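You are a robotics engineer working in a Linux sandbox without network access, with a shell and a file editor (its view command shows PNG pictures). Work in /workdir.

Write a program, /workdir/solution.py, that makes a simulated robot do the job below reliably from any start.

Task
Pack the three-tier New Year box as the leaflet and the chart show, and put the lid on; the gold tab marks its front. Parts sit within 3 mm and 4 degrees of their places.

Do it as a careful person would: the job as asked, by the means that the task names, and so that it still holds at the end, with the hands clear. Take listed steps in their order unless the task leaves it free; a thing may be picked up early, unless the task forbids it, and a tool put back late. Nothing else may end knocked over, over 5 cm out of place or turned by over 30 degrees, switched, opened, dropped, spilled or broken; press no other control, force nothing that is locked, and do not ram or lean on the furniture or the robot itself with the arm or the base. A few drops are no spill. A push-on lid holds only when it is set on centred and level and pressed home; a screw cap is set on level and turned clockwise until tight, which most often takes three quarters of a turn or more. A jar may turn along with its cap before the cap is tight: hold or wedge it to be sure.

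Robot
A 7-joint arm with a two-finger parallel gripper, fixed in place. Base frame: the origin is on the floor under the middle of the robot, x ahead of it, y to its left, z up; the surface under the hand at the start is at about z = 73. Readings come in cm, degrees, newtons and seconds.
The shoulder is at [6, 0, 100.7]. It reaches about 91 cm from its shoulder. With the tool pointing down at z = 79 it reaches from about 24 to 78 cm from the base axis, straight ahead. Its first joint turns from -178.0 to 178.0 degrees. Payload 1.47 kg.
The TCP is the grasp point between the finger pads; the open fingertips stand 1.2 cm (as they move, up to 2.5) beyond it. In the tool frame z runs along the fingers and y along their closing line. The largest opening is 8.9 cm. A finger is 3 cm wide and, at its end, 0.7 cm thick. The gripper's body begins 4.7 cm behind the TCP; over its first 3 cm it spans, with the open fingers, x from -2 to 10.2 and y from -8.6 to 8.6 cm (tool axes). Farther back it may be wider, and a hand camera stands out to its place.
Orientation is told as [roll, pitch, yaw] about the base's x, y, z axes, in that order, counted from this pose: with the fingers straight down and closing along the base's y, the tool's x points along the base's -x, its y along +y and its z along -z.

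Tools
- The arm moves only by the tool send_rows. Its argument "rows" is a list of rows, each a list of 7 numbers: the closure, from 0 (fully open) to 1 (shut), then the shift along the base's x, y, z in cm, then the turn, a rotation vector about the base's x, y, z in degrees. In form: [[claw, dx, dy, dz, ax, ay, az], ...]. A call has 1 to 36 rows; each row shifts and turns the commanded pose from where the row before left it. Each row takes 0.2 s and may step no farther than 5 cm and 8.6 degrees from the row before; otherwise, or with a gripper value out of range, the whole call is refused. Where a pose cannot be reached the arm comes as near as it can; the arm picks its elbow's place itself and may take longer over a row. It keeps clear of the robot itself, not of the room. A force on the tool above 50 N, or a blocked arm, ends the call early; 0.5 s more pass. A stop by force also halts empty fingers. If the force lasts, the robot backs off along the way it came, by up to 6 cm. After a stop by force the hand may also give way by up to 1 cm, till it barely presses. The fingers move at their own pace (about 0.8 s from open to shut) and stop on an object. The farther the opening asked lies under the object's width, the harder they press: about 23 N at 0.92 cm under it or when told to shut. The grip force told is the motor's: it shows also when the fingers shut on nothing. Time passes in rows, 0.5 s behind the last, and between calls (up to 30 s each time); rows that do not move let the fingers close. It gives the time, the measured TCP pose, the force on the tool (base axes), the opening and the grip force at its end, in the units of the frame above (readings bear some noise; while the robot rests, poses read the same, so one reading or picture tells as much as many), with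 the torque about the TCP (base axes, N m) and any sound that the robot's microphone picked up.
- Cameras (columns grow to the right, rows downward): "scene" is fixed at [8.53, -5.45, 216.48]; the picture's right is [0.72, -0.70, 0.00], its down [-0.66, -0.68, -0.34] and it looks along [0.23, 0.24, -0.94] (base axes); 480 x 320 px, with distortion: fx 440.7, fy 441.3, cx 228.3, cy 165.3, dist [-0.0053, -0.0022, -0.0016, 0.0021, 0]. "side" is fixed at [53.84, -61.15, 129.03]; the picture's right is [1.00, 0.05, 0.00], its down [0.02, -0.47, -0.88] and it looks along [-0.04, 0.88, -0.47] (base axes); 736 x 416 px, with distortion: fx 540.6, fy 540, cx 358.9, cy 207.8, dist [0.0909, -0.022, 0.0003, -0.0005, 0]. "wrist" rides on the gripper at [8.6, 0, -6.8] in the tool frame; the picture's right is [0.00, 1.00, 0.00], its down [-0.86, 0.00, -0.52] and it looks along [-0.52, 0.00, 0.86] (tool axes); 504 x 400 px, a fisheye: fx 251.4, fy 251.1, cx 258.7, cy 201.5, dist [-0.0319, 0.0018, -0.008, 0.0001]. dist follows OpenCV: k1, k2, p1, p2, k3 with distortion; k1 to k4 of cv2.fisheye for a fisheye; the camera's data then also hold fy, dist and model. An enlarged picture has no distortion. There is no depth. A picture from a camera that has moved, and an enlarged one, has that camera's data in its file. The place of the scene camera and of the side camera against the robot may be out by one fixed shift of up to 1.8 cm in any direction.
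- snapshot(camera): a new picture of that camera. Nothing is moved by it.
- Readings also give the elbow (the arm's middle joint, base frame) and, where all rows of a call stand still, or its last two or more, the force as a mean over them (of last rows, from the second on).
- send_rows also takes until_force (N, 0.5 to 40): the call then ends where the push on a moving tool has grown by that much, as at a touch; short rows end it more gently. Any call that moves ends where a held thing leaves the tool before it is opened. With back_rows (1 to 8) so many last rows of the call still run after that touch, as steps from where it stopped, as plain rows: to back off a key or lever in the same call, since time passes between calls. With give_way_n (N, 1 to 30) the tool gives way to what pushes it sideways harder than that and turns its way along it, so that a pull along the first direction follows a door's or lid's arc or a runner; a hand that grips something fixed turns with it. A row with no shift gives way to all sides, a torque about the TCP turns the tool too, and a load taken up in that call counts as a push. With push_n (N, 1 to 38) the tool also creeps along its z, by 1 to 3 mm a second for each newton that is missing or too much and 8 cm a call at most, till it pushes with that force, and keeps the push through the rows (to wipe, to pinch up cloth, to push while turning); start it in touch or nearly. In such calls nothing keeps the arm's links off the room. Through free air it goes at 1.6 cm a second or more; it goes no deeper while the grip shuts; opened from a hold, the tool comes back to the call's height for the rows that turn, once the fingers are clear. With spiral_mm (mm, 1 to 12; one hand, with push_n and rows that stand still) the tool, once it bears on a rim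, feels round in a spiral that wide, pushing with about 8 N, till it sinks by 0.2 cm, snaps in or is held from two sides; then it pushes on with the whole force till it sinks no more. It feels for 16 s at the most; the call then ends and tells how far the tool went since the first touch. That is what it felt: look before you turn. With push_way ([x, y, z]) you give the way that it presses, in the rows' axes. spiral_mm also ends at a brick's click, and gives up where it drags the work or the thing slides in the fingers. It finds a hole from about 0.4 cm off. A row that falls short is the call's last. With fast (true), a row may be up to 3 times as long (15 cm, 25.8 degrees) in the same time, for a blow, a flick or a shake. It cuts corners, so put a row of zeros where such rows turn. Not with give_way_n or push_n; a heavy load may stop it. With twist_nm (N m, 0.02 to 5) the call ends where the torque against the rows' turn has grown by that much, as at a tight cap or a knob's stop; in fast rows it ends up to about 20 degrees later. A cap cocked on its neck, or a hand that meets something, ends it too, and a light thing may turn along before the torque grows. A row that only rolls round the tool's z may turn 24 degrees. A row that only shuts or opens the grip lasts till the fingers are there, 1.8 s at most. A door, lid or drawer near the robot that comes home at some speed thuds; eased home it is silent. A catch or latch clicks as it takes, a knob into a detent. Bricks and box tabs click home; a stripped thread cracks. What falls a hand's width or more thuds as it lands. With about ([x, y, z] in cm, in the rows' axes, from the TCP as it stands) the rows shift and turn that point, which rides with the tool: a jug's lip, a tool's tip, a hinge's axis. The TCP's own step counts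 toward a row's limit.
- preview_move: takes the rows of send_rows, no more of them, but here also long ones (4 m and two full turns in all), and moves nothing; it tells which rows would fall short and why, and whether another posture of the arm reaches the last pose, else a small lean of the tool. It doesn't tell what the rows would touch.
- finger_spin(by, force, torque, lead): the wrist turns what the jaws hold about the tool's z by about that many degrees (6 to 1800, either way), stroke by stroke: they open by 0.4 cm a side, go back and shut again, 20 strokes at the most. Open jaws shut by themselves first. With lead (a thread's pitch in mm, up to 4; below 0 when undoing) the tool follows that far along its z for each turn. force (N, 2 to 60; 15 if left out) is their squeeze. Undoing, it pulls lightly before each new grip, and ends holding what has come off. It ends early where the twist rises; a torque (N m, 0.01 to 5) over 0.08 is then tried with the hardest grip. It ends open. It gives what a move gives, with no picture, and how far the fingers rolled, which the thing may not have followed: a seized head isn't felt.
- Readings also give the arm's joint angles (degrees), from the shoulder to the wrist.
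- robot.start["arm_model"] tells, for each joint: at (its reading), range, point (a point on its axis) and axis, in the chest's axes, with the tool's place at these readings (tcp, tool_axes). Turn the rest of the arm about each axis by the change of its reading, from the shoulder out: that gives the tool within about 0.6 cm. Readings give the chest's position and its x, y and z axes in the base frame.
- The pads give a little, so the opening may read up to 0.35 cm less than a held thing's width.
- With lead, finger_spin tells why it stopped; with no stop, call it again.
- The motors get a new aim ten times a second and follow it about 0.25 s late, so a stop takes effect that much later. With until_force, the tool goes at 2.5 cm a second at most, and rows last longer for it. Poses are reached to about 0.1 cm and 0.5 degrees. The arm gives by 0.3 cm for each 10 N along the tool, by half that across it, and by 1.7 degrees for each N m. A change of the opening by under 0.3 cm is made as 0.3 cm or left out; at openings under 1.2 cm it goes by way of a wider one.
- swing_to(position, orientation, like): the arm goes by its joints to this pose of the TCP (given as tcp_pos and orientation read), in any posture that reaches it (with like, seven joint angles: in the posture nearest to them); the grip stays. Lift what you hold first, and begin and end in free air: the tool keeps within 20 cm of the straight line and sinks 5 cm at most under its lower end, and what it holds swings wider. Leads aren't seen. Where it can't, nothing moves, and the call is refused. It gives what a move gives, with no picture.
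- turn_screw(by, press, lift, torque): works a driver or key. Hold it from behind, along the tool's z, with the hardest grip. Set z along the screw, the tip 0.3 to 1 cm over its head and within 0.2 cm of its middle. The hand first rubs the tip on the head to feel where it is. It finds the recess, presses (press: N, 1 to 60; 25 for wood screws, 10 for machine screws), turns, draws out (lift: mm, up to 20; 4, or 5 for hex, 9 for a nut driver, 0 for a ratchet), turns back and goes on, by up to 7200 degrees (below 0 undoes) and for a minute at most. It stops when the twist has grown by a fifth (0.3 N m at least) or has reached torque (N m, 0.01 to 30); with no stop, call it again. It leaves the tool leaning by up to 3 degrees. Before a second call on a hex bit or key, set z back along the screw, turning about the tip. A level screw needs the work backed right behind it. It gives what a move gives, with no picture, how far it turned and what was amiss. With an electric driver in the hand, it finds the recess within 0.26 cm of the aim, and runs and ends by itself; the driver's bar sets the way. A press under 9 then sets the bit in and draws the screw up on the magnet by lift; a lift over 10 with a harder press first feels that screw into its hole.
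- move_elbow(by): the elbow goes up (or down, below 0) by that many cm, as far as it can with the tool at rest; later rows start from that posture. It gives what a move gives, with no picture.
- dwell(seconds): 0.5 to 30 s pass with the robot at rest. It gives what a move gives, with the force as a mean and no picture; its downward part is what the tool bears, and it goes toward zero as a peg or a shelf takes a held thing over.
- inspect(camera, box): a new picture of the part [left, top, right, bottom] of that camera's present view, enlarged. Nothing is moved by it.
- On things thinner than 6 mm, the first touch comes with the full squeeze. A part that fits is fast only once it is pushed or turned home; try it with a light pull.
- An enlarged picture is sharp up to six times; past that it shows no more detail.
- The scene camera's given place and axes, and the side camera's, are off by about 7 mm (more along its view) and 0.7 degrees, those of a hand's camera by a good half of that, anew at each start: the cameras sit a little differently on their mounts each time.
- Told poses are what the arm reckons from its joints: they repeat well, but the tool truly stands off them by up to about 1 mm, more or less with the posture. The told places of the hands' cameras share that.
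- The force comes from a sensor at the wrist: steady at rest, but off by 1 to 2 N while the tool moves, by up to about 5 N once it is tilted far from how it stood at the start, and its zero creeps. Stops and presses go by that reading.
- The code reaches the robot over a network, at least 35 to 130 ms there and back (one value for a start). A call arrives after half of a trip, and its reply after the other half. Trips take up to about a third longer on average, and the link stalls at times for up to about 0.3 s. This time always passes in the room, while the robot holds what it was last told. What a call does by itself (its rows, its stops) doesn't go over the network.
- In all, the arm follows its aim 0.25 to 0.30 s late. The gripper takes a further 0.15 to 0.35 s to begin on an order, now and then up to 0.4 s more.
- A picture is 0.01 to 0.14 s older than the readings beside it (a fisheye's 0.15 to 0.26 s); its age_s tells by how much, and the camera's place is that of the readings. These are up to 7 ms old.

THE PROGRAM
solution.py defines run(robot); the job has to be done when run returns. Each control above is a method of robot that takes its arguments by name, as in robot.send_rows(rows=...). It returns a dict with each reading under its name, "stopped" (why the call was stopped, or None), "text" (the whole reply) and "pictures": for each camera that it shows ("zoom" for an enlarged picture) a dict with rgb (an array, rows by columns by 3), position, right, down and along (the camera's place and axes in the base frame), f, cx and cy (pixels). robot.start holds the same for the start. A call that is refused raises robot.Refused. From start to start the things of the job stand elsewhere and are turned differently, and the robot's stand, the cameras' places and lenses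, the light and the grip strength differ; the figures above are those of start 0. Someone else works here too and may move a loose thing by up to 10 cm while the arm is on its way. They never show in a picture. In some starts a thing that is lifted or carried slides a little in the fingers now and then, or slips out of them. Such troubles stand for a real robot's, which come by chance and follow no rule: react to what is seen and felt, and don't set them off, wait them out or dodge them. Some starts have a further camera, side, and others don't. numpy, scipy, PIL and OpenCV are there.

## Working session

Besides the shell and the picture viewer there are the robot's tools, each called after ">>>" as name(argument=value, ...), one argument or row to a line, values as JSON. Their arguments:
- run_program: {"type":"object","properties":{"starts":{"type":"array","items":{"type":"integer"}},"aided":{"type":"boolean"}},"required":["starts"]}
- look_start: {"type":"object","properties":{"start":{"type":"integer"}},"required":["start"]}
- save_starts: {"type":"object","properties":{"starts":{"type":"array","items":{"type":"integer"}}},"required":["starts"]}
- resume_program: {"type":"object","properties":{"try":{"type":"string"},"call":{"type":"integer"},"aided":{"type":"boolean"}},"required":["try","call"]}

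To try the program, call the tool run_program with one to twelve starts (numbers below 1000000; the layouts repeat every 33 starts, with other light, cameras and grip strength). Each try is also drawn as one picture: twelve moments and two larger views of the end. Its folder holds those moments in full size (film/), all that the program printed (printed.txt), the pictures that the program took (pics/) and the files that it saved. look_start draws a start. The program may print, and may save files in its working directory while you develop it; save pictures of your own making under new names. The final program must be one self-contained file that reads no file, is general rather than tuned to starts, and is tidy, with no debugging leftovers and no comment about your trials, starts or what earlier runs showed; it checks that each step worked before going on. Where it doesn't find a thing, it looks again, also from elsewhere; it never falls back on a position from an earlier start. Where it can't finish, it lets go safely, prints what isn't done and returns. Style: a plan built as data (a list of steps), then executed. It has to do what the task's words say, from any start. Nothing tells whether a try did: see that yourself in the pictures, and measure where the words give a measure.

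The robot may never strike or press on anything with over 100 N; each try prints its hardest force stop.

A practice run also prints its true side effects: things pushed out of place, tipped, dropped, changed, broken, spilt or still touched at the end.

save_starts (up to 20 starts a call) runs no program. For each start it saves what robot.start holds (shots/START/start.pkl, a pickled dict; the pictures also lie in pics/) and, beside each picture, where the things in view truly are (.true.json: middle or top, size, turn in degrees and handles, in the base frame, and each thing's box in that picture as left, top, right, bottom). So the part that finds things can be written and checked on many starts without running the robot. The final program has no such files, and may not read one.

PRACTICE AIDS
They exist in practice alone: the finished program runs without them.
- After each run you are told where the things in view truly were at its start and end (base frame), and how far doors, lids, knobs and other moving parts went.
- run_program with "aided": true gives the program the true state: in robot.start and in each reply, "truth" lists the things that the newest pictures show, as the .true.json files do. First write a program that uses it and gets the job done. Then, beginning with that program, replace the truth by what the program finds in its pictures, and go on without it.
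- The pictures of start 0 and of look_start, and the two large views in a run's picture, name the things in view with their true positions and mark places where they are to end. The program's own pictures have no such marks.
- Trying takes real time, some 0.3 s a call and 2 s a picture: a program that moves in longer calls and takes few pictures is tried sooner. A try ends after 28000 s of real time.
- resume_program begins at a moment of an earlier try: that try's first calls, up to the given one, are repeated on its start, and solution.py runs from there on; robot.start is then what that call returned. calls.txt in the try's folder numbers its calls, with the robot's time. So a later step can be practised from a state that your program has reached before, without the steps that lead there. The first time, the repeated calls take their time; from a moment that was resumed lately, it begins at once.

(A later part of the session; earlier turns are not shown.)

```bash
cd /workdir; cat src/40_parts.py
```

```text
# ---------------------------------------------------------------- the parts

PAD = 1.6


@dataclass
class Grip:
    """A hand pose in a part's axes, with the width that it holds and the opening to come in with."""
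    hand: np.ndarray
    width: float
    opening: float
    cost: float = 0.0
    gropes: bool = False  # whether the fingertips first feel for what the part lies on


def pinch(point, width, opening, deep, pitch=0.0, side=(0, 0, 0), **more):
    """A grip from above whose pads reach deep under a point. pitch swings the fingertips toward x; side turns it all."""
    rise = PAD * (math.cos(math.radians(pitch)) + abs(math.sin(math.radians(pitch)))) - deep
    pad = frame(point, turn(side)) @ frame(UP * rise, turn(lean_toward(0, pitch)))
    return Grip(pad @ hand_at(UP * (fingertip(width) - PAD), 0), width, opening, **more)


class Part:
    """A thing of the job. Its origin is the middle of its top rim, edge or face."""
    blocks = ()                         # its body, as opposite corners
    period = 360                        # the turn after which it looks the same
    level = TABLE                       # the height at which a survey looks for it
    yaws = (0,)                         # the turns in which a survey looks for it
    freedom = (0.4, 0.4, 0.3, 1, 1, 3)  # how far a first guess of its pose may be out
    slack = 0.012                       # how far its edges may lie off their model
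    sure = 0.6                          # the support from which a measurement counts
    fairly_sure = 0.45                  # the same, once a search has found it where it was thought to be
    grips = ()                          # grips for packing it
    rough_grips = ()                    # grips that only do for bringing it to a better place
    rests = [[(0, 0, 0)]]               # the turns in which it may be set down, the best first
    rights = 25.0                       # the lean from which it rights itself
    falls = [(0, 0, 0)]                 # the turns in which it may land
    perches = False                     # whether it may stand on the board, or aslant on its edge
    step_back = 0.0                     # how far behind the grip it is best looked at from
    aslant = 10.0                       # the tilt from which it does not stand level
    parting = 0.0                       # the opening that lets it go in the box
    play = None                         # how it may shift and turn in the fingers, if that can be seen
    aside = 0.0                         # how far off it is held so as not to hide the box
    slant = frame()                     # its pose when let go, from its place in the box
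    seat = 0.0                          # its height over the rim of the tier that takes it
    leeway = 0.35                       # how high over that it may be felt to stop
    friction = 0.0                      # the force that it may take to slide it in
    pace = 0.2                          # how far it is lowered in a row
    press = 0.0                         # the push that sends it home
    tolerance = (0.3, 0.3, 0.25)        # how far off its place it may be seen

    def __init__(self, name, pose=None):
        self.name, self.pose = name, pose
        self.stood = pose     # its pose when it was last at rest
        self.strayed = False  # whether it has got into an odd place or attitude
        self.places = []      # its poses in the tier that takes it, each as good as the others

    @property
    def position(self):
        return self.pose[:3, 3]

    @property
    def middle(self):
        return self.hull().mean(0)

    def upright(self, pose):
        return pose[2, 2] > math.cos(math.radians(self.aslant))

    def fits(self, off):
        """Whether a pose, counted from its place, is near enough to that."""
        return (np.abs(off[:3, 3]) < self.tolerance).all() and (self.period < 90 or abs(yaw_of(off)) < 3.5)

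    def turned_like(self, place):
        """Its pose when slid to a place, turned no more than it has to."""
        return frame((*place[:2, 3], self.position[2]), turn(UP * wrap(yaw_of(place) - yaw_of(self.pose), self.period)) @ self.pose[:3, :3])

    def lying(self, rest):
        """Its pose with its middle over the origin, when it rests there in a turn."""
        body = self.hull(pose=frame(axes=turn(rest)))
        return frame((*-body.mean(0)[:2], -body[:, 2].min()), turn(rest))

    def hull(self, margin=0.0, pose=None):
        points = np.concatenate([corners(*block) for block in self.blocks])
        return carry(self.pose if pose is None else pose, corners(points.min(0) - margin, points.max(0) + margin))

    def top_spots(self):
        """Where the fingertips may press on it so as to drag it."""
        return []

    def distance_to(self, points):
        return distance_to(self.hull(), points)

    def matched(self, views, plane, reach, yaws):
        """The score and pose of its stencil's best match on a plane, within reach of the plane's middle."""
        sheet = Sheet(plane, reach + 11, 0.12)
        layers = self.layers(sheet.laid_out(views), sheet.cell)
        return sheet.best_places(layers, self.stencil, yaws, sheet.distance_from(plane[:3, 3]) <= reach)[0]

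    def measure(self, views, reach=3.0):
        """Its pose within reach of where it was, and how well the views bear that out (0 to 1)."""
        return fit(self, views, self.matched(views, self.pose, reach, range(-12, 13, 3))[1], self.freedom)

    def refine(self, view):
        """Like measure, where its pose is nearly known."""
        return fit(self, [view], self.pose, self.freedom)

    def retrace(self, view):
        """Like refine, by its whole outline."""
        pose, support = fit(self.shape(), [view], self.pose, (0.15, 0.15, 0.15, 1, 1, 1), (0.2, 0.1))
        return self.snapped(pose), support

    def snapped(self, pose):
        """A measured pose, rid of a lean that is too slight to be true."""
        return levelled(pose, 2.0)

    def sharpened(self, pose, views):
        """Its exact pose, from the one that a search gave."""
        return self.snapped(fit(self, views, pose, (0.4, 0.4, 0.4, 4, 4, 4))[0])


class Tier(Part):
    blocks = [((-7.8, 7.3, -5.8), (7.8, 7.8, 0)), ((-7.8, -7.8, -5.8), (7.8, -7.3, 0)),
              ((7.3, -7.8, -5.8), (7.8, 7.8, 0)), ((-7.8, -7.8, -5.8), (-7.3, 7.8, 0)),
              ((-7.8, -7.8, -5.8), (7.8, 7.8, -4.9))]
    period, level, yaws, depth = 90, TABLE + 5.8, range(0, 90, 4), 4.9
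    grips = [pinch((0, y, 0), 0.5, 2.4, 1.55) for y in (7.55, -7.55)]
    parting, play = 1.6, (0.2, 0.2, 0.4, 2, 1.5, 1)
    aside, seat, press = 3.3, 5.2, 6.0

    @staticmethod
    def layers(logs, cell):
        return [np.clip((redness(logs) - 0.35) / 0.4, 0, 1)]

    @staticmethod
    def stencil(x, y):
        out = np.maximum(abs(x), abs(y))
        return [mean_over((out > 5.5) & (out < 7.2)) - mean_over((out > 7.5) & (out < 8.7))]

    def edges(self, eye):
        return square(7.31, 0, RED)

    def shape(self):
        spots = [(point, UP, (-1.3, 1.0, -0.05)) for point in ring(6.6, 0, 30)]
        return Shape(corners((-7.3, -7.3, -0.1), (7.3, 7.3, 0)), spots, (1.2, 0.6, 0.4))


class BottomTier(Tier):
    """The footed tier; y points from the gold tab to the back."""
    blocks = Tier.blocks + [((-8.8, -9.6, -7.0), (8.8, 8.8, -5.9))]
    level = TABLE + 7.0

    def face_front(self, views):
        """Turns its axes to the gold tab. Tells by how much that side outshines the others."""
        x, y = np.meshgrid(np.linspace(-6, 6, 61), np.linspace(-8.9, -8.35, 5))
        sides, shine = [turned(self.pose, yaw) for yaw in (0, 90, 180, 270)], []
        for side in sides:
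            view = min(views, key=lambda view: carry(np.linalg.inv(side), view.eye)[1])
            gold = yellowness(view.logs(carry(side, np.stack([x, y, 0 * x - 6.1], -1))))
            shine.append(np.median(gold[abs(x) < 2.6]) - np.median(gold[abs(x) > 3.6]))
        self.pose = sides[int(np.argmax(shine))]
        return max(shine) - sorted(shine)[-2]


class Lid(Part):
    blocks = [((-7.8, -7.8, -1.15), (7.8, 7.8, 0)), ((-1.1, -1.1, 0), (1.1, 1.1, 2.05))]
    period, level, yaws = 90, TABLE + 1.15, range(0, 90, 5)
    grips = [pinch((0, 0, 2.05), 2.25, 4.5, 1.55, pitch) for pitch in (0, 12, 20, 28, 36, -12, -20)]
    parting, play = 4.0, (0.3, 0.2, 0.4, 1.5, 2, 2)
    aside, seat, press = 3.3, 0.55, 12.0

    @staticmethod
    def layers(logs, cell):
        return [np.minimum(yellowness(logs), 1.0) + 0.3 * logs[..., 1]]

    @staticmethod
    def stencil(x, y):
        out, radius = np.maximum(abs(x), abs(y)), np.hypot(x, y)
        return [0.6 * mean_over((radius > 1.5) & (radius < 2.8)) - 0.5 * mean_over((radius > 3.4) & (radius < 5))
                + 0.4 * mean_over((out > 8.1) & (out < 9)) - 0.5 * mean_over((out > 6) & (out < 7.5))]

    def edges(self, eye):
        outline = square(7.8, 0, None, inward=False)
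        for edge in outline:
            if edge.across[0] @ eye > 7.8:
                edge.points[:, 2] = -0.55
        return outline + [circle(3.0, 0.03, GOLD)]

    def shape(self):
        spots = [(point, UP, (-0.27, 0.09, 0.48)) for point in ring(2.3, 0, 45)]
        spots += [(point, UP, (-1.17, -0.08, -0.23)) for point in ring(6.5, 0, 45)]
        return Shape(corners((-7.8, -7.8, -0.55), (7.8, 7.8, 0)), spots, (1.0, 0.3, 0.35))


class Divider(Part):
    """A long divider with its notch up; x runs along it."""
    half, notch = 7.2, (0, 0, -0.9)
    blocks = [((-half, -0.2, -3.6), (half, 0.2, 0))]
    period, freedom, aslant, rights, fairly_sure = 180, (0.2, 0.3, 0.15, 0, 0, 2), 3.0, 3.0, 0.33
    grips = [pinch((-1.5, 0, 0), 0.4, 1.5, 1.5)]
    rests = [[(0, 0, 0)], [(0, 90, 0), (0, -90, 0)], [(90, 0, 0), (-90, 0, 0)]]
    falls = [(0, 0, 0)] + [(90, 0, 0)] * 3
    flips = [frame(-1.8 * UP, turn(flip)) @ frame(1.8 * UP) for flip in np.r_[[(0, 0, 0)], 180 * np.eye(3)]]
    parting, play = 1.4, (0.08, 0.1, 0.4, 0, 0.5, 0.5)
    seat, leeway, friction, pace, press, tolerance = -1.3, 0.9, 7.0, 0.12, 6.0, (0.8, 0.25, 0.8)

    @cached_property
    def rough_grips(self):
        """Lying flat, it is taken by its long edges and stood on end; from there, by its faces, it is stood upright."""
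        aims = [(-side * share * self.half, side * pitch, cost) for side in (1, -1) for pitch in (0, 20, 35, 45, 55)
                for share, cost in ((0.25, 0.0), (0.55, 0.0), (0.85, 1.0))]
        grips = [pinch((x, 0, 0), 0.4, opening, 1.8, pitch, cost=cost + 3 - opening) for x, pitch, cost in aims for opening in (3.0, 1.5)]
        grips += [pinch((x, 0.2, -1.8), 3.6, 5.0, -0.1, pitch, (-90, 0, 0), cost=cost, gropes=True) for x, pitch, cost in aims]
        grips += [pinch((1.5, 0, 0), 0.4, 1.5, 0.65, cost=4.0)]
        return [replace(grip, hand=flip @ grip.hand) for grip in grips for flip in self.flips]

    def tipped(self, x, up, pitch):
        """Its pose, from its place, when shifted and tipped about its lower corner at the +x end."""
        corner = np.array([self.half, 0, -3.6])
        return frame(corner + (x, 0, up), turn((0, pitch, 0))) @ frame(-corner)

    def edges(self, eye):
        """The sides of its top, and those ends whose face does not show."""
        half = self.half
        sides = [straight((0.4 - half, y, 0), (half - 0.4, y, 0), (0, -5 * y, 0), PALE, half / 18) for y in (0.2, -0.2)]
        return sides + [straight((end * half, -0.08, 0), (end * half, 0.08, 0), (-end, 0, 0), PALE, 0.02)
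                        for end in (1, -1) if end * eye[0] < half + 0.3]

    def top_spots(self):
        spots = [(share * self.half, 0.2 * np.sign(self.pose[2, 1]), z) for share in (0, -0.6, 0.6) for z in (-1.8, -0.8, -2.8)]
        return carry(self.pose, spots) if abs(self.pose[2, 1]) > 0.75 else []

    def shape(self):
        spots = [((share * self.half, 0, z), (0, side, 0), (0, -0.02, -0.02))
                 for share in (-0.9, -0.3, 0.3, 0.9) for z in (-0.6, -3) for side in (1, -1)]
        return Shape(corners(*self.blocks[0]), spots, (1.6, 0.17, 0.28))

    def measure(self, views, reach=3.0):
        """It stands upright, and may have slid along."""
        guesses = [self.pose @ frame((x, 0, 0)) for x in np.arange(-reach, reach + 0.1, 0.5)]
        return best_of(fit(self, views, guess, self.freedom, (0.4, 0.2, 0.1)) for guess in guesses)

    def refine(self, view):
        return self.retrace(view) if self.strayed else super().refine(view)

    def notch_contrast(self, pose, view):
        """How much the place of the notch stands out from the wood on both sides of it."""
        x, z = np.meshgrid(np.linspace(-0.6, 0.6, 25), np.linspace(-0.6, 0.6, 9))
        face = 0.2 * np.sign(carry(np.linalg.inv(pose), view.eye)[1])
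        across = np.median(view.logs(carry(pose, np.stack([x, 0 * x + face, z], -1) + self.notch)), axis=0)
        return np.minimum(*[np.linalg.norm(across - side, axis=1) for side in across[[0, -1]]]).max()

    def snapped(self, pose):
        """Flat on the pale board it seems to lean, because its shadow passes for its edge."""
        roll = wrap(math.degrees(math.atan2(pose[2, 1], pose[2, 2])), 90)
        on_board = abs(pose[2, 0]) < 0.1 and 1.05 < carry(pose, -1.8 * UP)[2] - TABLE < 1.75 and abs(pose[2, 1]) > 0.9
        if abs(roll) < (18 if on_board else 6) and abs(pose[2, 0]) < 0.2:
            pose = pose @ frame(-1.8 * UP, turn((-roll, 0, 0))) @ frame(1.8 * UP)
        return levelled(pose, 2.5)

    def sharpened(self, pose, views):
        pose = self.snapped(fit(self.shape(), views, pose, (0.3, 0.3, 0.3, 4, 4, 4), (0.15, 0.1))[0])
        for standing in filter(self.upright, pose @ np.array(self.flips[:2])):
            guesses = [shifted(standing, UP * up) for up in (0, -0.6, -1.2)]
            pose, _ = best_of(fit(self, views, guess, (0.3, 0.3, 0.6, 0, 0, 2), (0.3, 0.15, 0.08)) for guess in guesses)
        return self.right_way_round(pose, views)

    def right_way_round(self, pose, views):
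        """The one of the poses with the same outline that has the notch where the views show it."""
        return max((pose @ flip for flip in self.flips), key=lambda pose: np.mean(
            [self.notch_contrast(pose, view) for view in views]) + 0.02 * (pose * self.stood)[:3, :3].sum())


class CrossDivider(Divider):
    """A long divider with its notch down. It is held where the fingers clear the one that it crosses."""
    notch = (0, 0, -2.7)
    grips = [pinch((-2.2, 0, 0), 0.4, 1.5, 1.5)]


class ShortDivider(Divider):
    """The short divider; its notch is underneath, near one end."""
    half, notch = 4.0, (-3.2, 0, -2.7)
    blocks = [((-half, -0.2, -3.6), (half, 0.2, 0))]
    period, step_back = 360, 4.5
    grips = [pinch((-0.9, 0, 0), 0.4, 1.5, 1.5), pinch((1.0, 0, 0), 0.4, 1.5, 1.5, side=(0, 0, 180))]


class Rack(Part):
    """The rack with its dividers; y points from the short one to the hindmost."""
    blocks = [((-7.3, -9.0, -4.4), (7.3, 9.0, -3.6))]
    blocks += [((-7.3, max(y - 1.1, -9), -3.6), (7.3, min(y + 1.1, 9), -2.4)) for y in range(-9, 10, 3)]
    level, yaws, freedom, falls = TABLE + 4.4, range(0, 360, 3), (0.4, 0.4, 0, 0, 0, 3), []
    slots = [("first lower divider", Divider, 7.5), ("third lower divider", Divider, 4.5), ("second lower divider", Divider, 1.5),
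             ("first crossing divider", CrossDivider, -1.5), ("second crossing divider", CrossDivider, -4.5),
             ("short divider", ShortDivider, -7.5)]

    @staticmethod
    def layers(logs, cell):
        return [logs[..., 1]]

    @staticmethod
    def stencil(x, y):
        span, off = (abs(x) < np.where(y < -6, 3.8, 7)) & (abs(y) < 9), abs(y % 3 - 1.5)
        return [mean_over(span & (off < 0.25)) - mean_over(span & (off > 0.6))]

    def measure(self, views, reach=1.2):
        yaws = [half_turn + yaw for half_turn in (0, 180) for yaw in (-3, -1.5, 0, 1.5, 3)]
        return fit(self, views, self.matched(views, self.pose, reach, yaws)[1], self.freedom, (0.4, 0.2, 0.1))

    def dividers(self):
        return [kind(name, self.pose @ frame((0, y, 0), yaw=180)) for name, kind, y in self.slots]

    def edges(self, eye):
        return [Edge(edge.points + (0, y, 0), edge.along, edge.across, edge.rising)
                for name, kind, y in self.slots for edge in kind(name).edges(eye)]


class Cup(Part):
    blocks = [((-2.2, -1.2, -2.65), (2.2, 1.2, 1.0)), ((-1.2, -2.2, -2.65), (1.2, 2.2, 1.0))]
    period, level, freedom, step_back = 15, TABLE + 3.1, (0.5, 0.5, 0.6, 15, 15, 0), 4.5
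    sure, fairly_sure = 0.5, 0.38
    grips = [pinch((0, 0, 0), 4.55, opening, 1.6, cost=cost) for opening, cost in ((7.0, 0.0), (5.8, 1.0))]
    rough_grips = [pinch(UP * (0.5 * math.cos(math.radians(swing)) - 1), 4.55, opening, 0.85, side=(0, swing, 0), cost=cost)
                   for swing in range(-180, 180, 10) for opening, cost in ((7.0, 0.0), (5.8, 1.5))]
    snug_grip = pinch((0, 0, 0), 4.55, 5.05, 1.6)
    rests = [[(0, 0, 0)], [(0, 22, 0), (0, -22, 0)], [(0, 100, 0), (0, -100, 0)], [(0, 180, 0)]]
    falls, perches = [(0, swing, 0) for swing in (0, 90, 135, 180)], True
    parting, seat, leeway, tolerance = 5.0, -2.25, 1.5, (0.3, 0.3, 0.5)
    # Tones of the food and of the rim against the wood round them, and the weight of each tone.
    foods = {"taro": (-0.19, 0.02, -0.02, -0.80, -0.34, -0.75), "carrot": (-0.55, 0.59, 0.37, -0.40, -0.58, 0.17),
             "lotus root": (0.18, -0.11, -0.19, -0.90, 0.15, -0.07), "kelp roll": (-1.06, -0.16, 0.06, -0.06, -0.01, 0.59),
             "black bean": (-1.44, 0.00, -0.22, 0.22, -0.12, -0.25), "chestnut": (-0.04, 0.07, 1.06, -0.80, 0.16, -0.79),
             "green bean": (-0.20, -0.51, 0.58, -0.09, 0.18, -0.38), "salmon roe": (-1.07, 0.84, 0.27, -0.17, -0.87, -0.31),
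             "fish cake": (-0.43, 0.44, -0.52, -0.36, -0.17, -0.36), "egg roll": (-0.63, 0.36, 0.48, -0.41, 0.42, 0.52)}
    weights = np.float32([0.5, 1.0, 1.0, 0.25, 0.7, 0.6])

    @classmethod
    def layers(cls, logs, cell):
        radius = Sheet(frame(), 5.0, cell).distance_from(UP)
        around = mean_over((radius > 3.2) & (radius < 5))
        seen = np.dstack([filtered(tones(logs), mean_over(ring) - around) for ring in (radius < 1.4, abs(radius - 2.08) < 0.23)])
        blurred = np.float32(list(cls.foods.values())) * np.float32([0.8] * 3 + [0.45] * 3)
        return slopes(logs, cell, 0.2) + [np.min([np.linalg.norm((seen - food) * cls.weights, axis=-1) for food in blurred], axis=0)]

    @staticmethod
    def stencil(x, y):
        radius, angle = np.hypot(x, y), 2 * np.arctan2(y, x)
        ring = mean_over((radius > 1.6) & (radius < 2.7))
        return [0.2 * mean_over(radius < 1.5) - 0.4 * mean_over((radius > 3.2) & (radius < 5)),
                ring * np.cos(angle), ring * np.sin(angle), -0.7 * (radius == 0)]

    @staticmethod
    def rim_stencil(x, y):
        radius, angle = np.hypot(x, y), 2 * np.arctan2(y, x)
        ring = mean_over(np.exp(-((radius - 2.3) / 0.06) ** 2) + 0.7 * np.exp(-((radius - 2.1) / 0.06) ** 2))
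        return [ring * np.cos(angle), ring * np.sin(angle)]

    def edges(self, eye):
        return [circle(2.3, 0, None), circle(2.1, 0, None)]

    def top_spots(self):
        return [self.middle + UP * (2.3 - 0.5 * abs(self.pose[2, 2]))]

    def shape(self):
        food, wall = np.reshape(self.foods[self.name], (2, 3))
        spots = [(point, point * (0.23, 0.23, 0), wall) for point in ring(2.2, -0.4, 45) + ring(2.2, -1.8, 45)]
        spots += [(point, -UP, wall) for point in ring(1.2, -2.6, 90)]
        spots += [(point, point * (0.3, 0.3, 2), food) for point in ring(1.0, 0.5, 60)]
        return Shape(ring(2.3, 0) + ring(2.3, -1.95) + ring(1.85, -2.65), spots, (1.0, 0.35, 0.45))

    def matched(self, views, plane, reach, yaws=(0,)):
        sheet = Sheet(plane, reach + 2.5, 0.06)
        layers = np.mean([slopes(sheet.laid_out([view]), sheet.cell, 0.05)[1:] for view in views], axis=0)
        return sheet.best_places(layers, self.rim_stencil, yaws, sheet.distance_from(plane[:3, 3]) <= reach)[0]

    def on_planes(self, views, planes, reach):
        """The best match on some planes, with a level one favoured."""
        score, guess = max((self.matched(views, plane, reach) for plane in planes), key=lambda match: match[0] + 0.03 * (tilt_of(match[1]) < 1))
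        tilt = 15 if tilt_of(guess) > 1 and len(views) > 1 else 0
        pose, support = fit(self, views, guess, (0.5, 0.5, 0.6 if len(views) > 1 else 0.2, tilt, tilt, 0), (0.09, 0.07, 0.05))
        return pose, min(score, support + 0.2)

    def measure(self, views, reach=2.2):
        """A cup stands on the table, on the board or aslant on the board's edge."""
        leans = [(2.65, (0, 0, 0)), (3.65, (0, 0, 0))]
        leans += [(3.25, toward(360 * k / count) * tilt) for tilt, count in ((14, 8), (24, 12)) for k in range(count)]
        return self.on_planes(views, [frame((*self.position[:2], TABLE + height), turn(lean)) for height, lean in leans], reach)

    def refine(self, view):
        return self.on_planes([view], [self.pose], 1.4) if self.pose[2, 2] > 0.85 else self.retrace(view)

    def sharpened(self, pose, views):
        pose = fit(self.shape(), views, pose, (0.3, 0.3, 0.3, 4, 4, 0), (0.15, 0.1))[0]
        if pose[2, 2] > 0.9:
            pose = self.on_planes(views, [pose] + [shifted(levelled(pose, 90), UP * up) for up in (-0.3, 0, 0.3)], 0.6)[0]
        return levelled(turned(pose, bearing(pose[2])), self.aslant)

    def unlikeness(self, view):
        """How far its colours lie from those of each food; a printed dot is like none."""
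        def band(inner, outer, height):
            return view.logs(carry(self.pose, [ring(radius, height, 6) for radius in np.linspace(inner, outer, 7)])).reshape(-1, 3)

        food, rim, wood = band(0.5, 1.4, 0.8), band(2.13, 2.27, 0), tones(band(3.6, 4.4, -2))
        wood = np.median(wood[wood[:, 0] >= np.median(wood[:, 0])], axis=0)
        seen = np.r_[np.median(tones(food), axis=0) - wood, np.median(tones(rim), axis=0) - wood]
        plain = food.std(0).mean() < 0.09
        return {name: 9.0 if plain else float(np.linalg.norm((seen - known) * self.weights)) for name, known in self.foods.items()}


class Tray(Part):
    """The prawn tray. There is no room for fingers beside it in the box, so it is held by one end and
    stood on the other."""
    blocks = [((-5.8, -2.3, -2.0), (5.8, 2.3, 0)), ((-5.2, -1.6, 0), (5.2, 1.6, 1.7))]
    period, level, yaws = 180, TABLE + 3.2, range(0, 180, 6)
    freedom, slack, aslant, perches = (0.5, 0.5, 0.6, 10, 6, 4), 0.035, 5.0, True
    grips = [pinch((-4.3, 0, 0), 4.6, 6.8, 1.55, 20)]
    rough_grips = [pinch((0, 0, 0), 4.6, 7.0, 1.1, pitch) for pitch in (0, 15, 30, 45, -15)]
    parting, play = 5.0, (0.3, 0.1, 0.4, 0, 4, 0.5)
    slide = 0.5  # how far it runs on as its high end comes down
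    slant = frame((5.7 - slide, 0, -2.0), turn((0, 20, 0))) @ frame((-5.7, 0, 2.0))
    seat, leeway, tolerance = -2.9, 1.0, (0.3, 0.3, 0.5)
    # Middle and radius of the segments of one prawn, from head to tail; the other lies the other way round.
    segments = np.array([(-4.4 + 8.8 * k, 0.69 + 0.53 * math.sin(math.pi * k), 0.84 - 0.44 * k, 0.79 - 0.41 * k)
                         for k in np.linspace(0, 1, 8)])

    @staticmethod
    def layers(logs, cell):
        return [np.clip(redness(logs), 0.1, 0.7), slopes(logs, cell, 0.2)[0]]

    @classmethod
    def stencil(cls, x, y):
        out = np.maximum(abs(x) - 5.7, abs(y) - 2.2)
        prawns = np.any([np.hypot((side * x - a) / 0.85, (side * y - b) / radius) < 1
                         for a, b, _, radius in cls.segments for side in (1, -1)], axis=0)
        return [mean_over(prawns) - mean_over(~prawns & (out < 0.8)), 0.5 * (mean_over(out < -0.5) - mean_over((out > 1.5) & (out < 4)))]

    def edges(self, eye):
        balls = [(*segment, angle - 1.8 * segment[0]) for segment in self.segments for angle in (90, -90)]
        balls += [(-4.49, 0.66, 0.84, 0.74, angle) for angle in range(120, 241, 20)]
        balls += [(4.95, 0.54, 0.4, 0.25, angle) for angle in (-30, 0, 30)]
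        balls = np.r_[balls, np.multiply(balls, (-1, -1, 1, 1, 1)) + (0, 0, 0, 0, 180)]
        sides = [straight((-5.2, y, -0.1), (5.2, y, -0.1), (0, -y / 2.25, 0), None, 0.7) for y in (2.25, -2.25) if eye[1] / y < 1]
        return [silhouette(eye, balls[:, :3], balls[:, 3], balls[:, 4], RED)] + sides

    def top_spots(self):
        return carry(self.pose, [(-4.2, 0.7, 1.6), (4.2, -0.7, 1.6)])

    def shape(self):
        spots = [((side * x, side * y, z), UP, (-0.33, 0.4, 0.08)) for x, y, z, _ in self.segments[:6] for side in (1, -1)]
        return Shape(corners(*self.blocks[0]), spots, (1.0, 0.35, 0.35))

    def measure(self, views, reach=3.0):
        """It lies on the table, on the board or aslant on the board's edge."""
        planes = [frame((*self.position[:2], TABLE + height), yaw=yaw_of(self.pose)) for height in (2.6, 3.1, 3.6)]
        prawns = max((self.matched(views, plane, reach, range(-15, 16, 3)) for plane in planes), key=lambda match: match[0])[1]
        guesses = [nudged(prawns, [0, 0, 0, roll, 0, 0]) @ frame(-0.6 * UP) for roll in (0, 14, -14)]
        guesses = [fit(self, views, guess, (0.5, 0.5, 0.5, 4, 6, 4), (0.5, 0.3))[0] for guess in guesses]
        return best_of(fit(self, views, guess, self.freedom, (0.25, 0.15, 0.1)) for guess in guesses)

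    def refine(self, view):
        return fit(self, [view], self.pose, (0.4, 0.4, 0.2, 0, 0, 2), (0.4, 0.25, 0.15, 0.1))
```

```bash
cd /workdir; cat src/50_room.py src/35_edges.py
```

```text
# ---------------------------------------------------------------- room for the hand

HAND_BLOCKS = [((-3.8, -5.5, -16.0), (3.8, 5.5, -6.5)),
               ((7.0, -1.8, -10.5), (11.5, 1.8, -5.6)),
               ((3.0, -1.0, -14.0), (8.0, 1.0, -8.5)),
               ((-6.5, -3.0, -14.0), (0.0, 3.0, -9.0)),
               ((-5.0, -5.0, -30.0), (5.0, 5.0, -16.0))]
STRETCH = 64.9
PAPER_LEAN = 29.0
NOTHING = np.zeros((0, 3))
CELL = 3.73  # how far the middles of the compartments lie off the box's
FULL_HEIGHT = BottomTier.level + 2 * Tier.seat


def hand_blocks(gap):
    """The fingers, the space between them and the rest of the hand."""
    return finger_blocks(gap) + [((-1.4, -gap / 2, -4.0), (1.4, gap / 2, fingertip(gap) - 0.2))] + HAND_BLOCKS


def hand_corners(hand, gap):
    return carry(hand, np.concatenate([corners(*block) for block in hand_blocks(gap)]))


def clears_table(hand, gap):
    """Whether a hand pose points downward and keeps its fingers off the table, and its body off the board too."""
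    if hand[2, 2] > -0.55:
        return False
    heights = hand_corners(hand, gap)[:, 2] - TABLE
    return heights.min() > 0.15 and heights[-8 * len(HAND_BLOCKS):].min() > 1.4


def can_rest(part, rest, grip):
    """Whether a grip lets the hand set a part down in some turn."""
    return clears_table(frame(UP * TABLE) @ part.lying(rest) @ grip.hand, grip.opening)


def way_out(hand):
    """The steepest way up along which the fingers slide off a part."""
    way = UP - hand[:3, 1] * hand[2, 1]
    return way / np.linalg.norm(way)


def stretch(hand):
    """How far the wrist is from the shoulder at a hand pose."""
    along, outward = hand[:3, 2], toward(azimuth(hand[:3, 3]))
    outward = outward - along * (outward @ along)
    return np.linalg.norm(hand[:3, 3] - 24.7 * along - 7.6 * outward / np.linalg.norm(outward) - SHOULDER)


def reachable(hand):
    """Whether the arm gets to a hand pose, with some stretch and wrist roll to spare and the wrist off the robot's body."""
    (_, radius, _, roll), tilt = polar(hand)[:4], tilt_of(hand)
    return 14.0 + tilt / 5.5 < stretch(hand) < STRETCH - 0.8 and radius > 20.0 and abs(roll) + tilt / 2 < 166


def within_reach(hand, spare=0.3):
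    """The pose, drawn in toward the shoulder if it is too far out."""
    while stretch(hand) > STRETCH - spare and apart(hand[:3, 3], SHOULDER) > 30:
        hand = shifted(hand, -toward(azimuth(hand[:3, 3])) * 0.25)
    return hand


def overlook(angle, radius):
    """A hand pose high over the table whose camera looks down near a place given from the shoulder."""
    return from_polar(np.r_[angle, np.clip(radius - 3, 34, 60), 108, 0, lean_toward(0, 26)])


def over(position):
    return overlook(azimuth(position), apart(position, SHOULDER))


class Scene:
    """The parts as they were last seen, and the room that they leave."""

    def __init__(self):
        self.parts = {}
        self.packed = []
        self.papers = []
        self.spread = None
        self.blocked = []

    @property
    def top_tier(self):
        return [part for part in self.packed if isinstance(part, Tier)][-1]

    def others(self, part):
        return [other for other in self.parts.values() if other is not part and other.pose is not None]

    def covered(self):
        return self.packed[:self.packed.index(self.top_tier)]

    def loose(self):
        return [part for part in self.parts.values() if part not in self.packed]

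    def twins(self, part):
        """The dividers in the rack that may take the turn of a like one, unless that lies in the box."""
        inside = np.abs(carry(np.linalg.inv(self.top_tier.pose), part.hull())[:, :2]).max(1) < 7.3
        like = [other for other in self.loose() if other is not part and type(other) is type(part) and not other.strayed]
        return like if isinstance(part, Divider) and not inside.any() else []

    def swap(self, part, twin):
        """Lets two like parts take each other's turn."""
        part.name, twin.name, part.strayed = twin.name, part.name, True
        self.parts[part.name], self.parts[twin.name] = part, twin

    def height(self, without=None):
        return max([BottomTier.level] + [part.hull()[:, 2].max() for part in self.others(without)])

    def depth(self, points, without, floor, near=2.0):
        """How far points lie under a floor, or under the top of any other part near them."""
        tops = [np.where(part.distance_to(points) < near, part.hull()[:, 2].max(), floor) for part in self.others(without)]
        return np.max(tops + [0 * points[..., 2] + floor], axis=0) - points[..., 2]

    def move_box(self, pose):
        """Takes a new pose of the top tier; all that is packed goes along."""
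        change = pose @ np.linalg.inv(self.top_tier.pose)
        for part in self.packed:
            part.pose = change @ part.pose

    def place_papers(self, back):
        """The leaflet and the chart lean back behind the hindmost parts, roughly across a direction."""
        for angle in (back - 8, back + 8):
            foot = max((part.hull() @ toward(angle)).max() for part in self.parts.values()) + 1.5
            normal = turn(lean_toward(angle, -PAPER_LEAN)) @ toward(angle)
            self.papers.append((normal, normal @ (toward(angle) * foot + UP * TABLE)))

    def in_papers(self, points):
        """How deep some points reach into the space where the papers may stand."""
        return max([0.0] + [(points @ normal).max() - offset for normal, offset in self.papers])

    def obstacles(self, without, box_height=None):
        """Points all over the other parts; with box_height, as they will be once the box has grown to that."""
        points = [carry(part.pose, skin(part.blocks)) for part in self.others(without)]
        if box_height:
            tier = self.top_tier
            points.append(carry(tier.pose, skin([((-7.8, -7.8, 0), (7.8, 7.8, box_height - tier.position[2]))])))
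        return np.concatenate(points)

    def cost(self, hand, opening, obstacles):
        """How awkward a hand pose is; infinite where it can't be had."""
        if not clears_table(hand, opening) or not reachable(hand):
            return math.inf
        room = clearance(obstacles, hand, hand_blocks(opening), 1.2)
        failures = sum(apart(hand[:3, 3], old[:3, 3]) < 2 and abs(hand[:3, 1] @ old[:3, 1]) > 0.85 for old in self.blocked)
        strain = (polar(hand)[3] / 100) ** 2 + tilt_of(hand) / 30 + 3 * abs(hand[2, 1])
        return math.inf if room < 0.2 or failures > 1 else 2 * (1.2 - room) + self.in_papers(hand_corners(hand, opening)) + strain + 3 * failures

    def lookout(self, part, hand, opening):
        """A pose over a grip to look at the part from; farther back, where there is room for that."""
        up = max(5.0, 1.2 + part.hull()[:, 2].max() - hand_corners(hand, opening)[:, 2].min())
        above, obstacles = within_reach(shifted(hand, UP * up)), self.obstacles(part)
        poses = [within_reach(backed(above, part.step_back * share), 0.9) for share in (0.5, 1.0)]
        return poses[1] if part.step_back and all(self.cost(pose, opening, obstacles) < math.inf for pose in poses) else above

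    def table_under(self, points):
        """How far points lie inside the area over which the parts were spread, and so on the table."""
        sides = ConvexHull(self.spread[:, :2]).equations
        return -(points[..., :2] @ sides[:, :2].T + sides[:, 2]).max(-1)

    def leaning_places(self, part, rest):
        """Poses in which a part that can't stand in some turn leans on a wall of the top tier, from inside."""
        feet = [frame(yaw=side) @ frame((x, 6.68, -Tier.depth), turn((-4, 0, 0))) for side in range(0, 360, 90) for x in (-3.7, 3.7)]
        return [turned(self.top_tier.pose @ foot, yaw) @ part.lying(rest) for foot in feet for yaw in (0, 180)]

    def touches(self, part, obstacles):
        """Hand poses whose shut fingertips rest on a part, best first."""
        hands = [frame(spot, yaw=heading) @ pinch((0, 0, 0), 0.0, 0.0, 0.0, pitch).hand
                 for spot in part.top_spots() for heading in range(0, 360, 15) for pitch in (0, 20, -20)]
        costs = [self.cost(hand, 0.0, obstacles) + 0.1 * apart(hand[:3, 3], part.middle) for hand in hands]
        return [hands[index] for index in np.argsort(costs) if costs[index] < math.inf]

    def way_to_drag(self, part):
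        """The touch that drags a part to the nearest pose in which it can be gripped, and that pose, if there is one."""
        obstacles, body = self.obstacles(part), part.hull(pose=frame())
        touches, headings = self.touches(part, obstacles), yaw_of(part.pose) + np.arange(0, 360, 10)
        half, walls = np.maximum(np.ptp(body, axis=0) / 2 * 0.85 - 0.5, 0.33), obstacles[obstacles[:, 2] > part.hull()[:, 2].min() + 0.6]
        core, least = [(body.mean(0) - half, body.mean(0) + half)], min(0.8, self.table_under(part.middle))
        for length in np.arange(1.5, 17, 1.5) if touches else ():
            headings = [heading for heading in headings if self.table_under(part.middle + toward(heading) * length) >= least
                        and clearance(walls, shifted(part.pose, toward(heading) * length + 0.45 * UP), core, 1.0) > 0]
            ways = [(way[0], heading) for heading in headings
                    for way in self.ways_to_grip(part, part.rough_grips, obstacles, shifted(part.pose, toward(heading) * length))[:1]]
            for (_, heading), touch in itertools.product(sorted(ways), touches[:40]):
                if all(self.cost(shifted(touch, toward(heading) * far), 0.0, obstacles) < math.inf for far in np.arange(length, 0, -3)):
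                    return touch, shifted(part.pose, toward(heading) * length)
        return None

    def way_to_nudge(self, part, goal):
        """The touch that drags a part to a goal near by, on the spot that has farthest to go, and the goal."""
        obstacles, change = self.obstacles(part), goal @ np.linalg.inv(part.pose)
        touches = [touch for touch in self.touches(part, obstacles) if self.cost(change @ touch, 0.0, obstacles) < math.inf]
        return (max(touches, key=lambda touch: round(apart((change @ touch)[:3, 3], touch[:3, 3]) * 3)), goal) if touches else None

    def cell_of(self, part):
        """The middle of the compartment that a cup has fallen into, if it has."""
        x, y, _ = carry(np.linalg.inv(self.top_tier.pose), part.middle)
        if isinstance(part, Cup) and max(abs(x), abs(y)) < 7.3:
            return self.top_tier.pose @ frame((math.copysign(CELL, x), math.copysign(CELL, y), Cup.seat))
        return None

    def centred(self, cup, cell):
        """A cup's pose when moved to the middle of a compartment, leaning along a diagonal if at all."""
        yaw = 0 if abs(cup.pose[2, 2]) > 0.98 else wrap(yaw_of(cell) + 45 - bearing(cup.pose[:3, 2]), 90)
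        return frame((*cell[:2, 3], cup.middle[2]), yaw=yaw) @ frame(-cup.middle) @ cup.pose

    def ways_out_of(self, cell, cup):
        """Like ways_to_grip, for a cup in a compartment. The fingers only just fit into two of its corners."""
        ways = []
        for hand in (turned(cell, yaw) @ cup.snug_grip.hand for yaw in range(45, 360, 90)):
            x, y, _ = (cup.middle - cell[:3, 3]) @ hand[:3, :3]
            if abs(x) < 0.8 and abs(y) < 0.22 and abs(cup.pose[:3, 2] @ hand[:3, 1]) < 0.2 and cup.middle[2] < cell[2, 3] + 0.5:
                grip = replace(cup.snug_grip, hand=np.linalg.inv(cup.pose) @ hand)
                ways.append((self.cost(hand, grip.opening, NOTHING) + 10 * abs(y), grip, cup.pose))
        return [way for way in ways if way[0] < math.inf]

    def place_taken(self, part):
        """The one of its places in the top tier that a part lies at, or near enough to be dragged to, if any."""
        place = min(part.places, key=lambda place: angle_between(self.top_tier.pose @ place, part.pose))
        off = np.linalg.inv(self.top_tier.pose @ place) @ part.pose
        reach = (2.2, 2.2, 0.7) if part.perches else part.tolerance
        return place if part.upright(off) and (np.abs(off[:3, 3]) < reach).all() and (part.perches or abs(yaw_of(off)) < 4) else None

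    def handy(self, part, pose):
        """Whether a part at a pose stands upright and can be gripped for packing, even once the box has grown."""
        return part.upright(pose) and bool(self.ways_to_grip(part, part.grips, self.obstacles(part, FULL_HEIGHT), pose))

    def ways_to_grip(self, part, grips, obstacles, pose=None):
        """Cost, grip and the part's pose as that grip takes it, for all that can be had, best first."""
        stances = [turned(part.pose if pose is None else pose, yaw) for yaw in range(0, 360, part.period)]
        ways = [(grip.cost + self.cost(stance @ grip.hand, grip.opening, obstacles), grip, stance)
                for grip in grips for stance in stances]
        return sorted((way for way in ways if way[0] < math.inf), key=lambda way: way[0])
# ---------------------------------------------------------------- fitting edges

RED, PALE, GOLD = (1.0, -1.0, 0.0), (0.3, 0.5, 0.2), (0.5, 0.5, -1.0)


@dataclass
class Edge:
    """Points of an edge; the colour mix `rising` grows along `across`, or any colour changes there if it is None."""
    points: np.ndarray
    along: np.ndarray
    across: np.ndarray
    rising: tuple = None


def straight(start, end, across, rising, spacing=0.35):
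    count = max(3, round(np.linalg.norm(np.subtract(end, start)) / spacing))
    along = np.subtract(end, start) / np.linalg.norm(np.subtract(end, start))
    return Edge(np.linspace(start, end, count), np.tile(along, (count, 1)), np.tile(across, (count, 1)), rising)


def circle(radius, height, rising, angles=np.arange(0, 360, 6)):
    out = np.array([toward(angle) for angle in angles])
    return Edge(out * radius + UP * height, np.cross(UP, out), -out, rising)


def square(half, height, rising, inward=True):
    sides = [(toward(angle), toward(angle + 90)) for angle in (0, 90, 180, 270)]
    return [straight(out * half + UP * height - side * (half - 0.4), out * half + UP * height + side * (half - 0.4),
                     -out if inward else out, rising) for out, side in sides]


def silhouette(eye, middles, radii, bearings, rising):
    """For each ball, the point of its outline that lies toward a bearing."""
    rays = (eye - middles) / np.linalg.norm(eye - middles, axis=1, keepdims=True)
    along = np.cross(rays, [toward(angle) for angle in bearings])
    along /= np.linalg.norm(along, axis=1, keepdims=True)
    out = np.cross(along, rays)
    return Edge(middles + out * radii[:, None], along, -out, rising)


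@dataclass
class Marks:
    """Where one view shows the edge points of a part."""
    view: View
    points: np.ndarray
    pixels: np.ndarray
    normals: np.ndarray
    spread: np.ndarray
    looked_for: int

    def misses(self, pose):
        return ((self.view.project(carry(pose, self.points)) - self.pixels) * self.normals).sum(1) / self.spread


def trace(view, pose, edge, reach, slack):
    """Looks across an edge, up to reach each way, for the step in the picture."""
    points = carry(pose, edge.points)
    pixels = view.project(points)
    along, across = (view.project(points + 0.02 * way @ pose[:3, :3].T) - pixels for way in (edge.along, edge.across))
    along /= np.maximum(np.linalg.norm(along, axis=1, keepdims=True), 1e-9)
    normals = along[:, ::-1] * [1, -1]
    normals *= np.where((normals * across).sum(1) < 0, -1, 1)[:, None]
    scale = view.focus[0] / np.linalg.norm(points - view.eye, axis=1)
    span = np.maximum(reach * scale, 2.0)
    steps = np.arange(-math.ceil(span.max()) - 4, math.ceil(span.max()) + 4.1, 0.5)
    lines = pixels[:, None] + normals[:, None] * steps[:, None]
    sideways = along[:, None] * np.clip(0.06 * scale, 0.7, 3.0)[:, None, None]
    colours = np.mean([view.read(lines + sideways * k, view.rgb) for k in (-1, -0.5, 0, 0.5, 1)], axis=0)
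    change = 2 * ndimage.gaussian_filter1d(colours, 1.8, axis=1, order=1, mode="nearest")
    change = np.linalg.norm(change, axis=-1) / 1.7 if edge.rising is None else change @ edge.rising
    peaks = (change > np.roll(change, 1, 1)) & (change >= np.roll(change, -1, 1)) & (np.abs(steps) <= span[:, None])
    best = np.where(peaks, change * np.exp(-0.5 * (steps / span[:, None]) ** 2), 0).argmax(1).clip(1, len(steps) - 2)
    rows = np.arange(len(points))
    before, peak, after = (change[rows, best + k] for k in (-1, 0, 1))
    offset = steps[best] + 0.25 * (after - before) / np.maximum(2 * peak - before - after, 1e-6)
    found = pixels + normals * offset[:, None]
    clear = view.clear.astype(np.float32)
    shown = view.read(pixels[None], clear)[0] > 0.99
    good = shown & peaks[rows, best] & (peak > 1.5) & (view.read(found[None], clear)[0] > 0.99)
    spread = np.hypot(0.3 + 2.0 / np.maximum(peak, 1.5), slack * scale)
    return edge.points[good], found[good], normals[good], spread[good], int(shown.sum())


def marks(view, part, pose, reach):
    eye = carry(np.linalg.inv(pose), view.eye)
    *columns, looked_for = zip(*(trace(view, pose, edge, reach, part.slack) for edge in part.edges(eye)))
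    return Marks(view, *(np.concatenate(column) for column in columns), sum(looked_for))


def softened(misses, scale):
    """Residuals whose squares sum to a loss that lets outliers go."""
    return np.sign(misses) * scale * np.sqrt(np.log1p((misses / scale) ** 2))


def support_of(found, pose):
    return sum((np.abs(m.misses(pose)) < 2).sum() for m in found) / max(30, sum(m.looked_for for m in found))


def fit(part, views, guess, freedom, reaches=(0.6, 0.3, 0.15, 0.08)):
    """The pose near a guess at which the part's edges lie on the pictures, and the share of them that do.

    freedom tells how far the guess may be out, in shift and turn along its own axes."""
    freedom = np.asarray(freedom, float)
    free, step = freedom > 0, np.zeros(6)

    def posed(values):
        step[free] = values * freedom[free]
        return nudged(guess, step)

    values = np.zeros(free.sum())
    for reach in reaches:
        found = [marks(view, part, posed(values), reach) for view in views]
        values = least_squares(
            lambda v: np.concatenate([softened(m.misses(posed(v)), 1.0 + 8 * reach) for m in found] + [3 * v]),
            values, max_nfev=12).x
    return posed(values), support_of(found, posed(values))


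def best_of(fits):
    return max(fits, key=lambda found: found[1])


def calibrate(camera, part, views):
    """Finds the camera's true seat, and with it the place of a level part whose height is known. Gives the support."""
    guess, slack, results = part.pose, np.array([2.0, 2.0, 5.0, 0.4, 0.4, 0.4, 0.6, 0.6, 0.6]), []

    def misses(trial, found, scale):
        x, y, yaw, *error = trial * slack
        camera.error, part.pose = np.array(error), nudged(guess, [x, y, 0, 0, 0, yaw])
        return np.concatenate([softened(m.misses(part.pose), scale) for m in found] + [3 * trial])

    for box, seat in itertools.product([0 * UP] + ring(0.7, 0, 60), [0 * UP] + ring(0.6, 0, 90)):
        values, found = np.r_[box, seat, 0, 0, 0] / slack, []
        for reach in (0.9, 0.5, 0.25, 0.12, 0.08):
            misses(values, [], 1.0)
            found = [marks(view, part, part.pose, reach) for view in views]
            values = least_squares(misses, values, args=(found, 1.0 + 8 * reach), max_nfev=15).x
        misses(values, [], 1.0)
        results.append((values, support_of(found, part.pose)))
        if results[-1][1] > 0.9:
            break
    values, support = best_of(results)
    misses(values, [], 1.0)
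    return support
```

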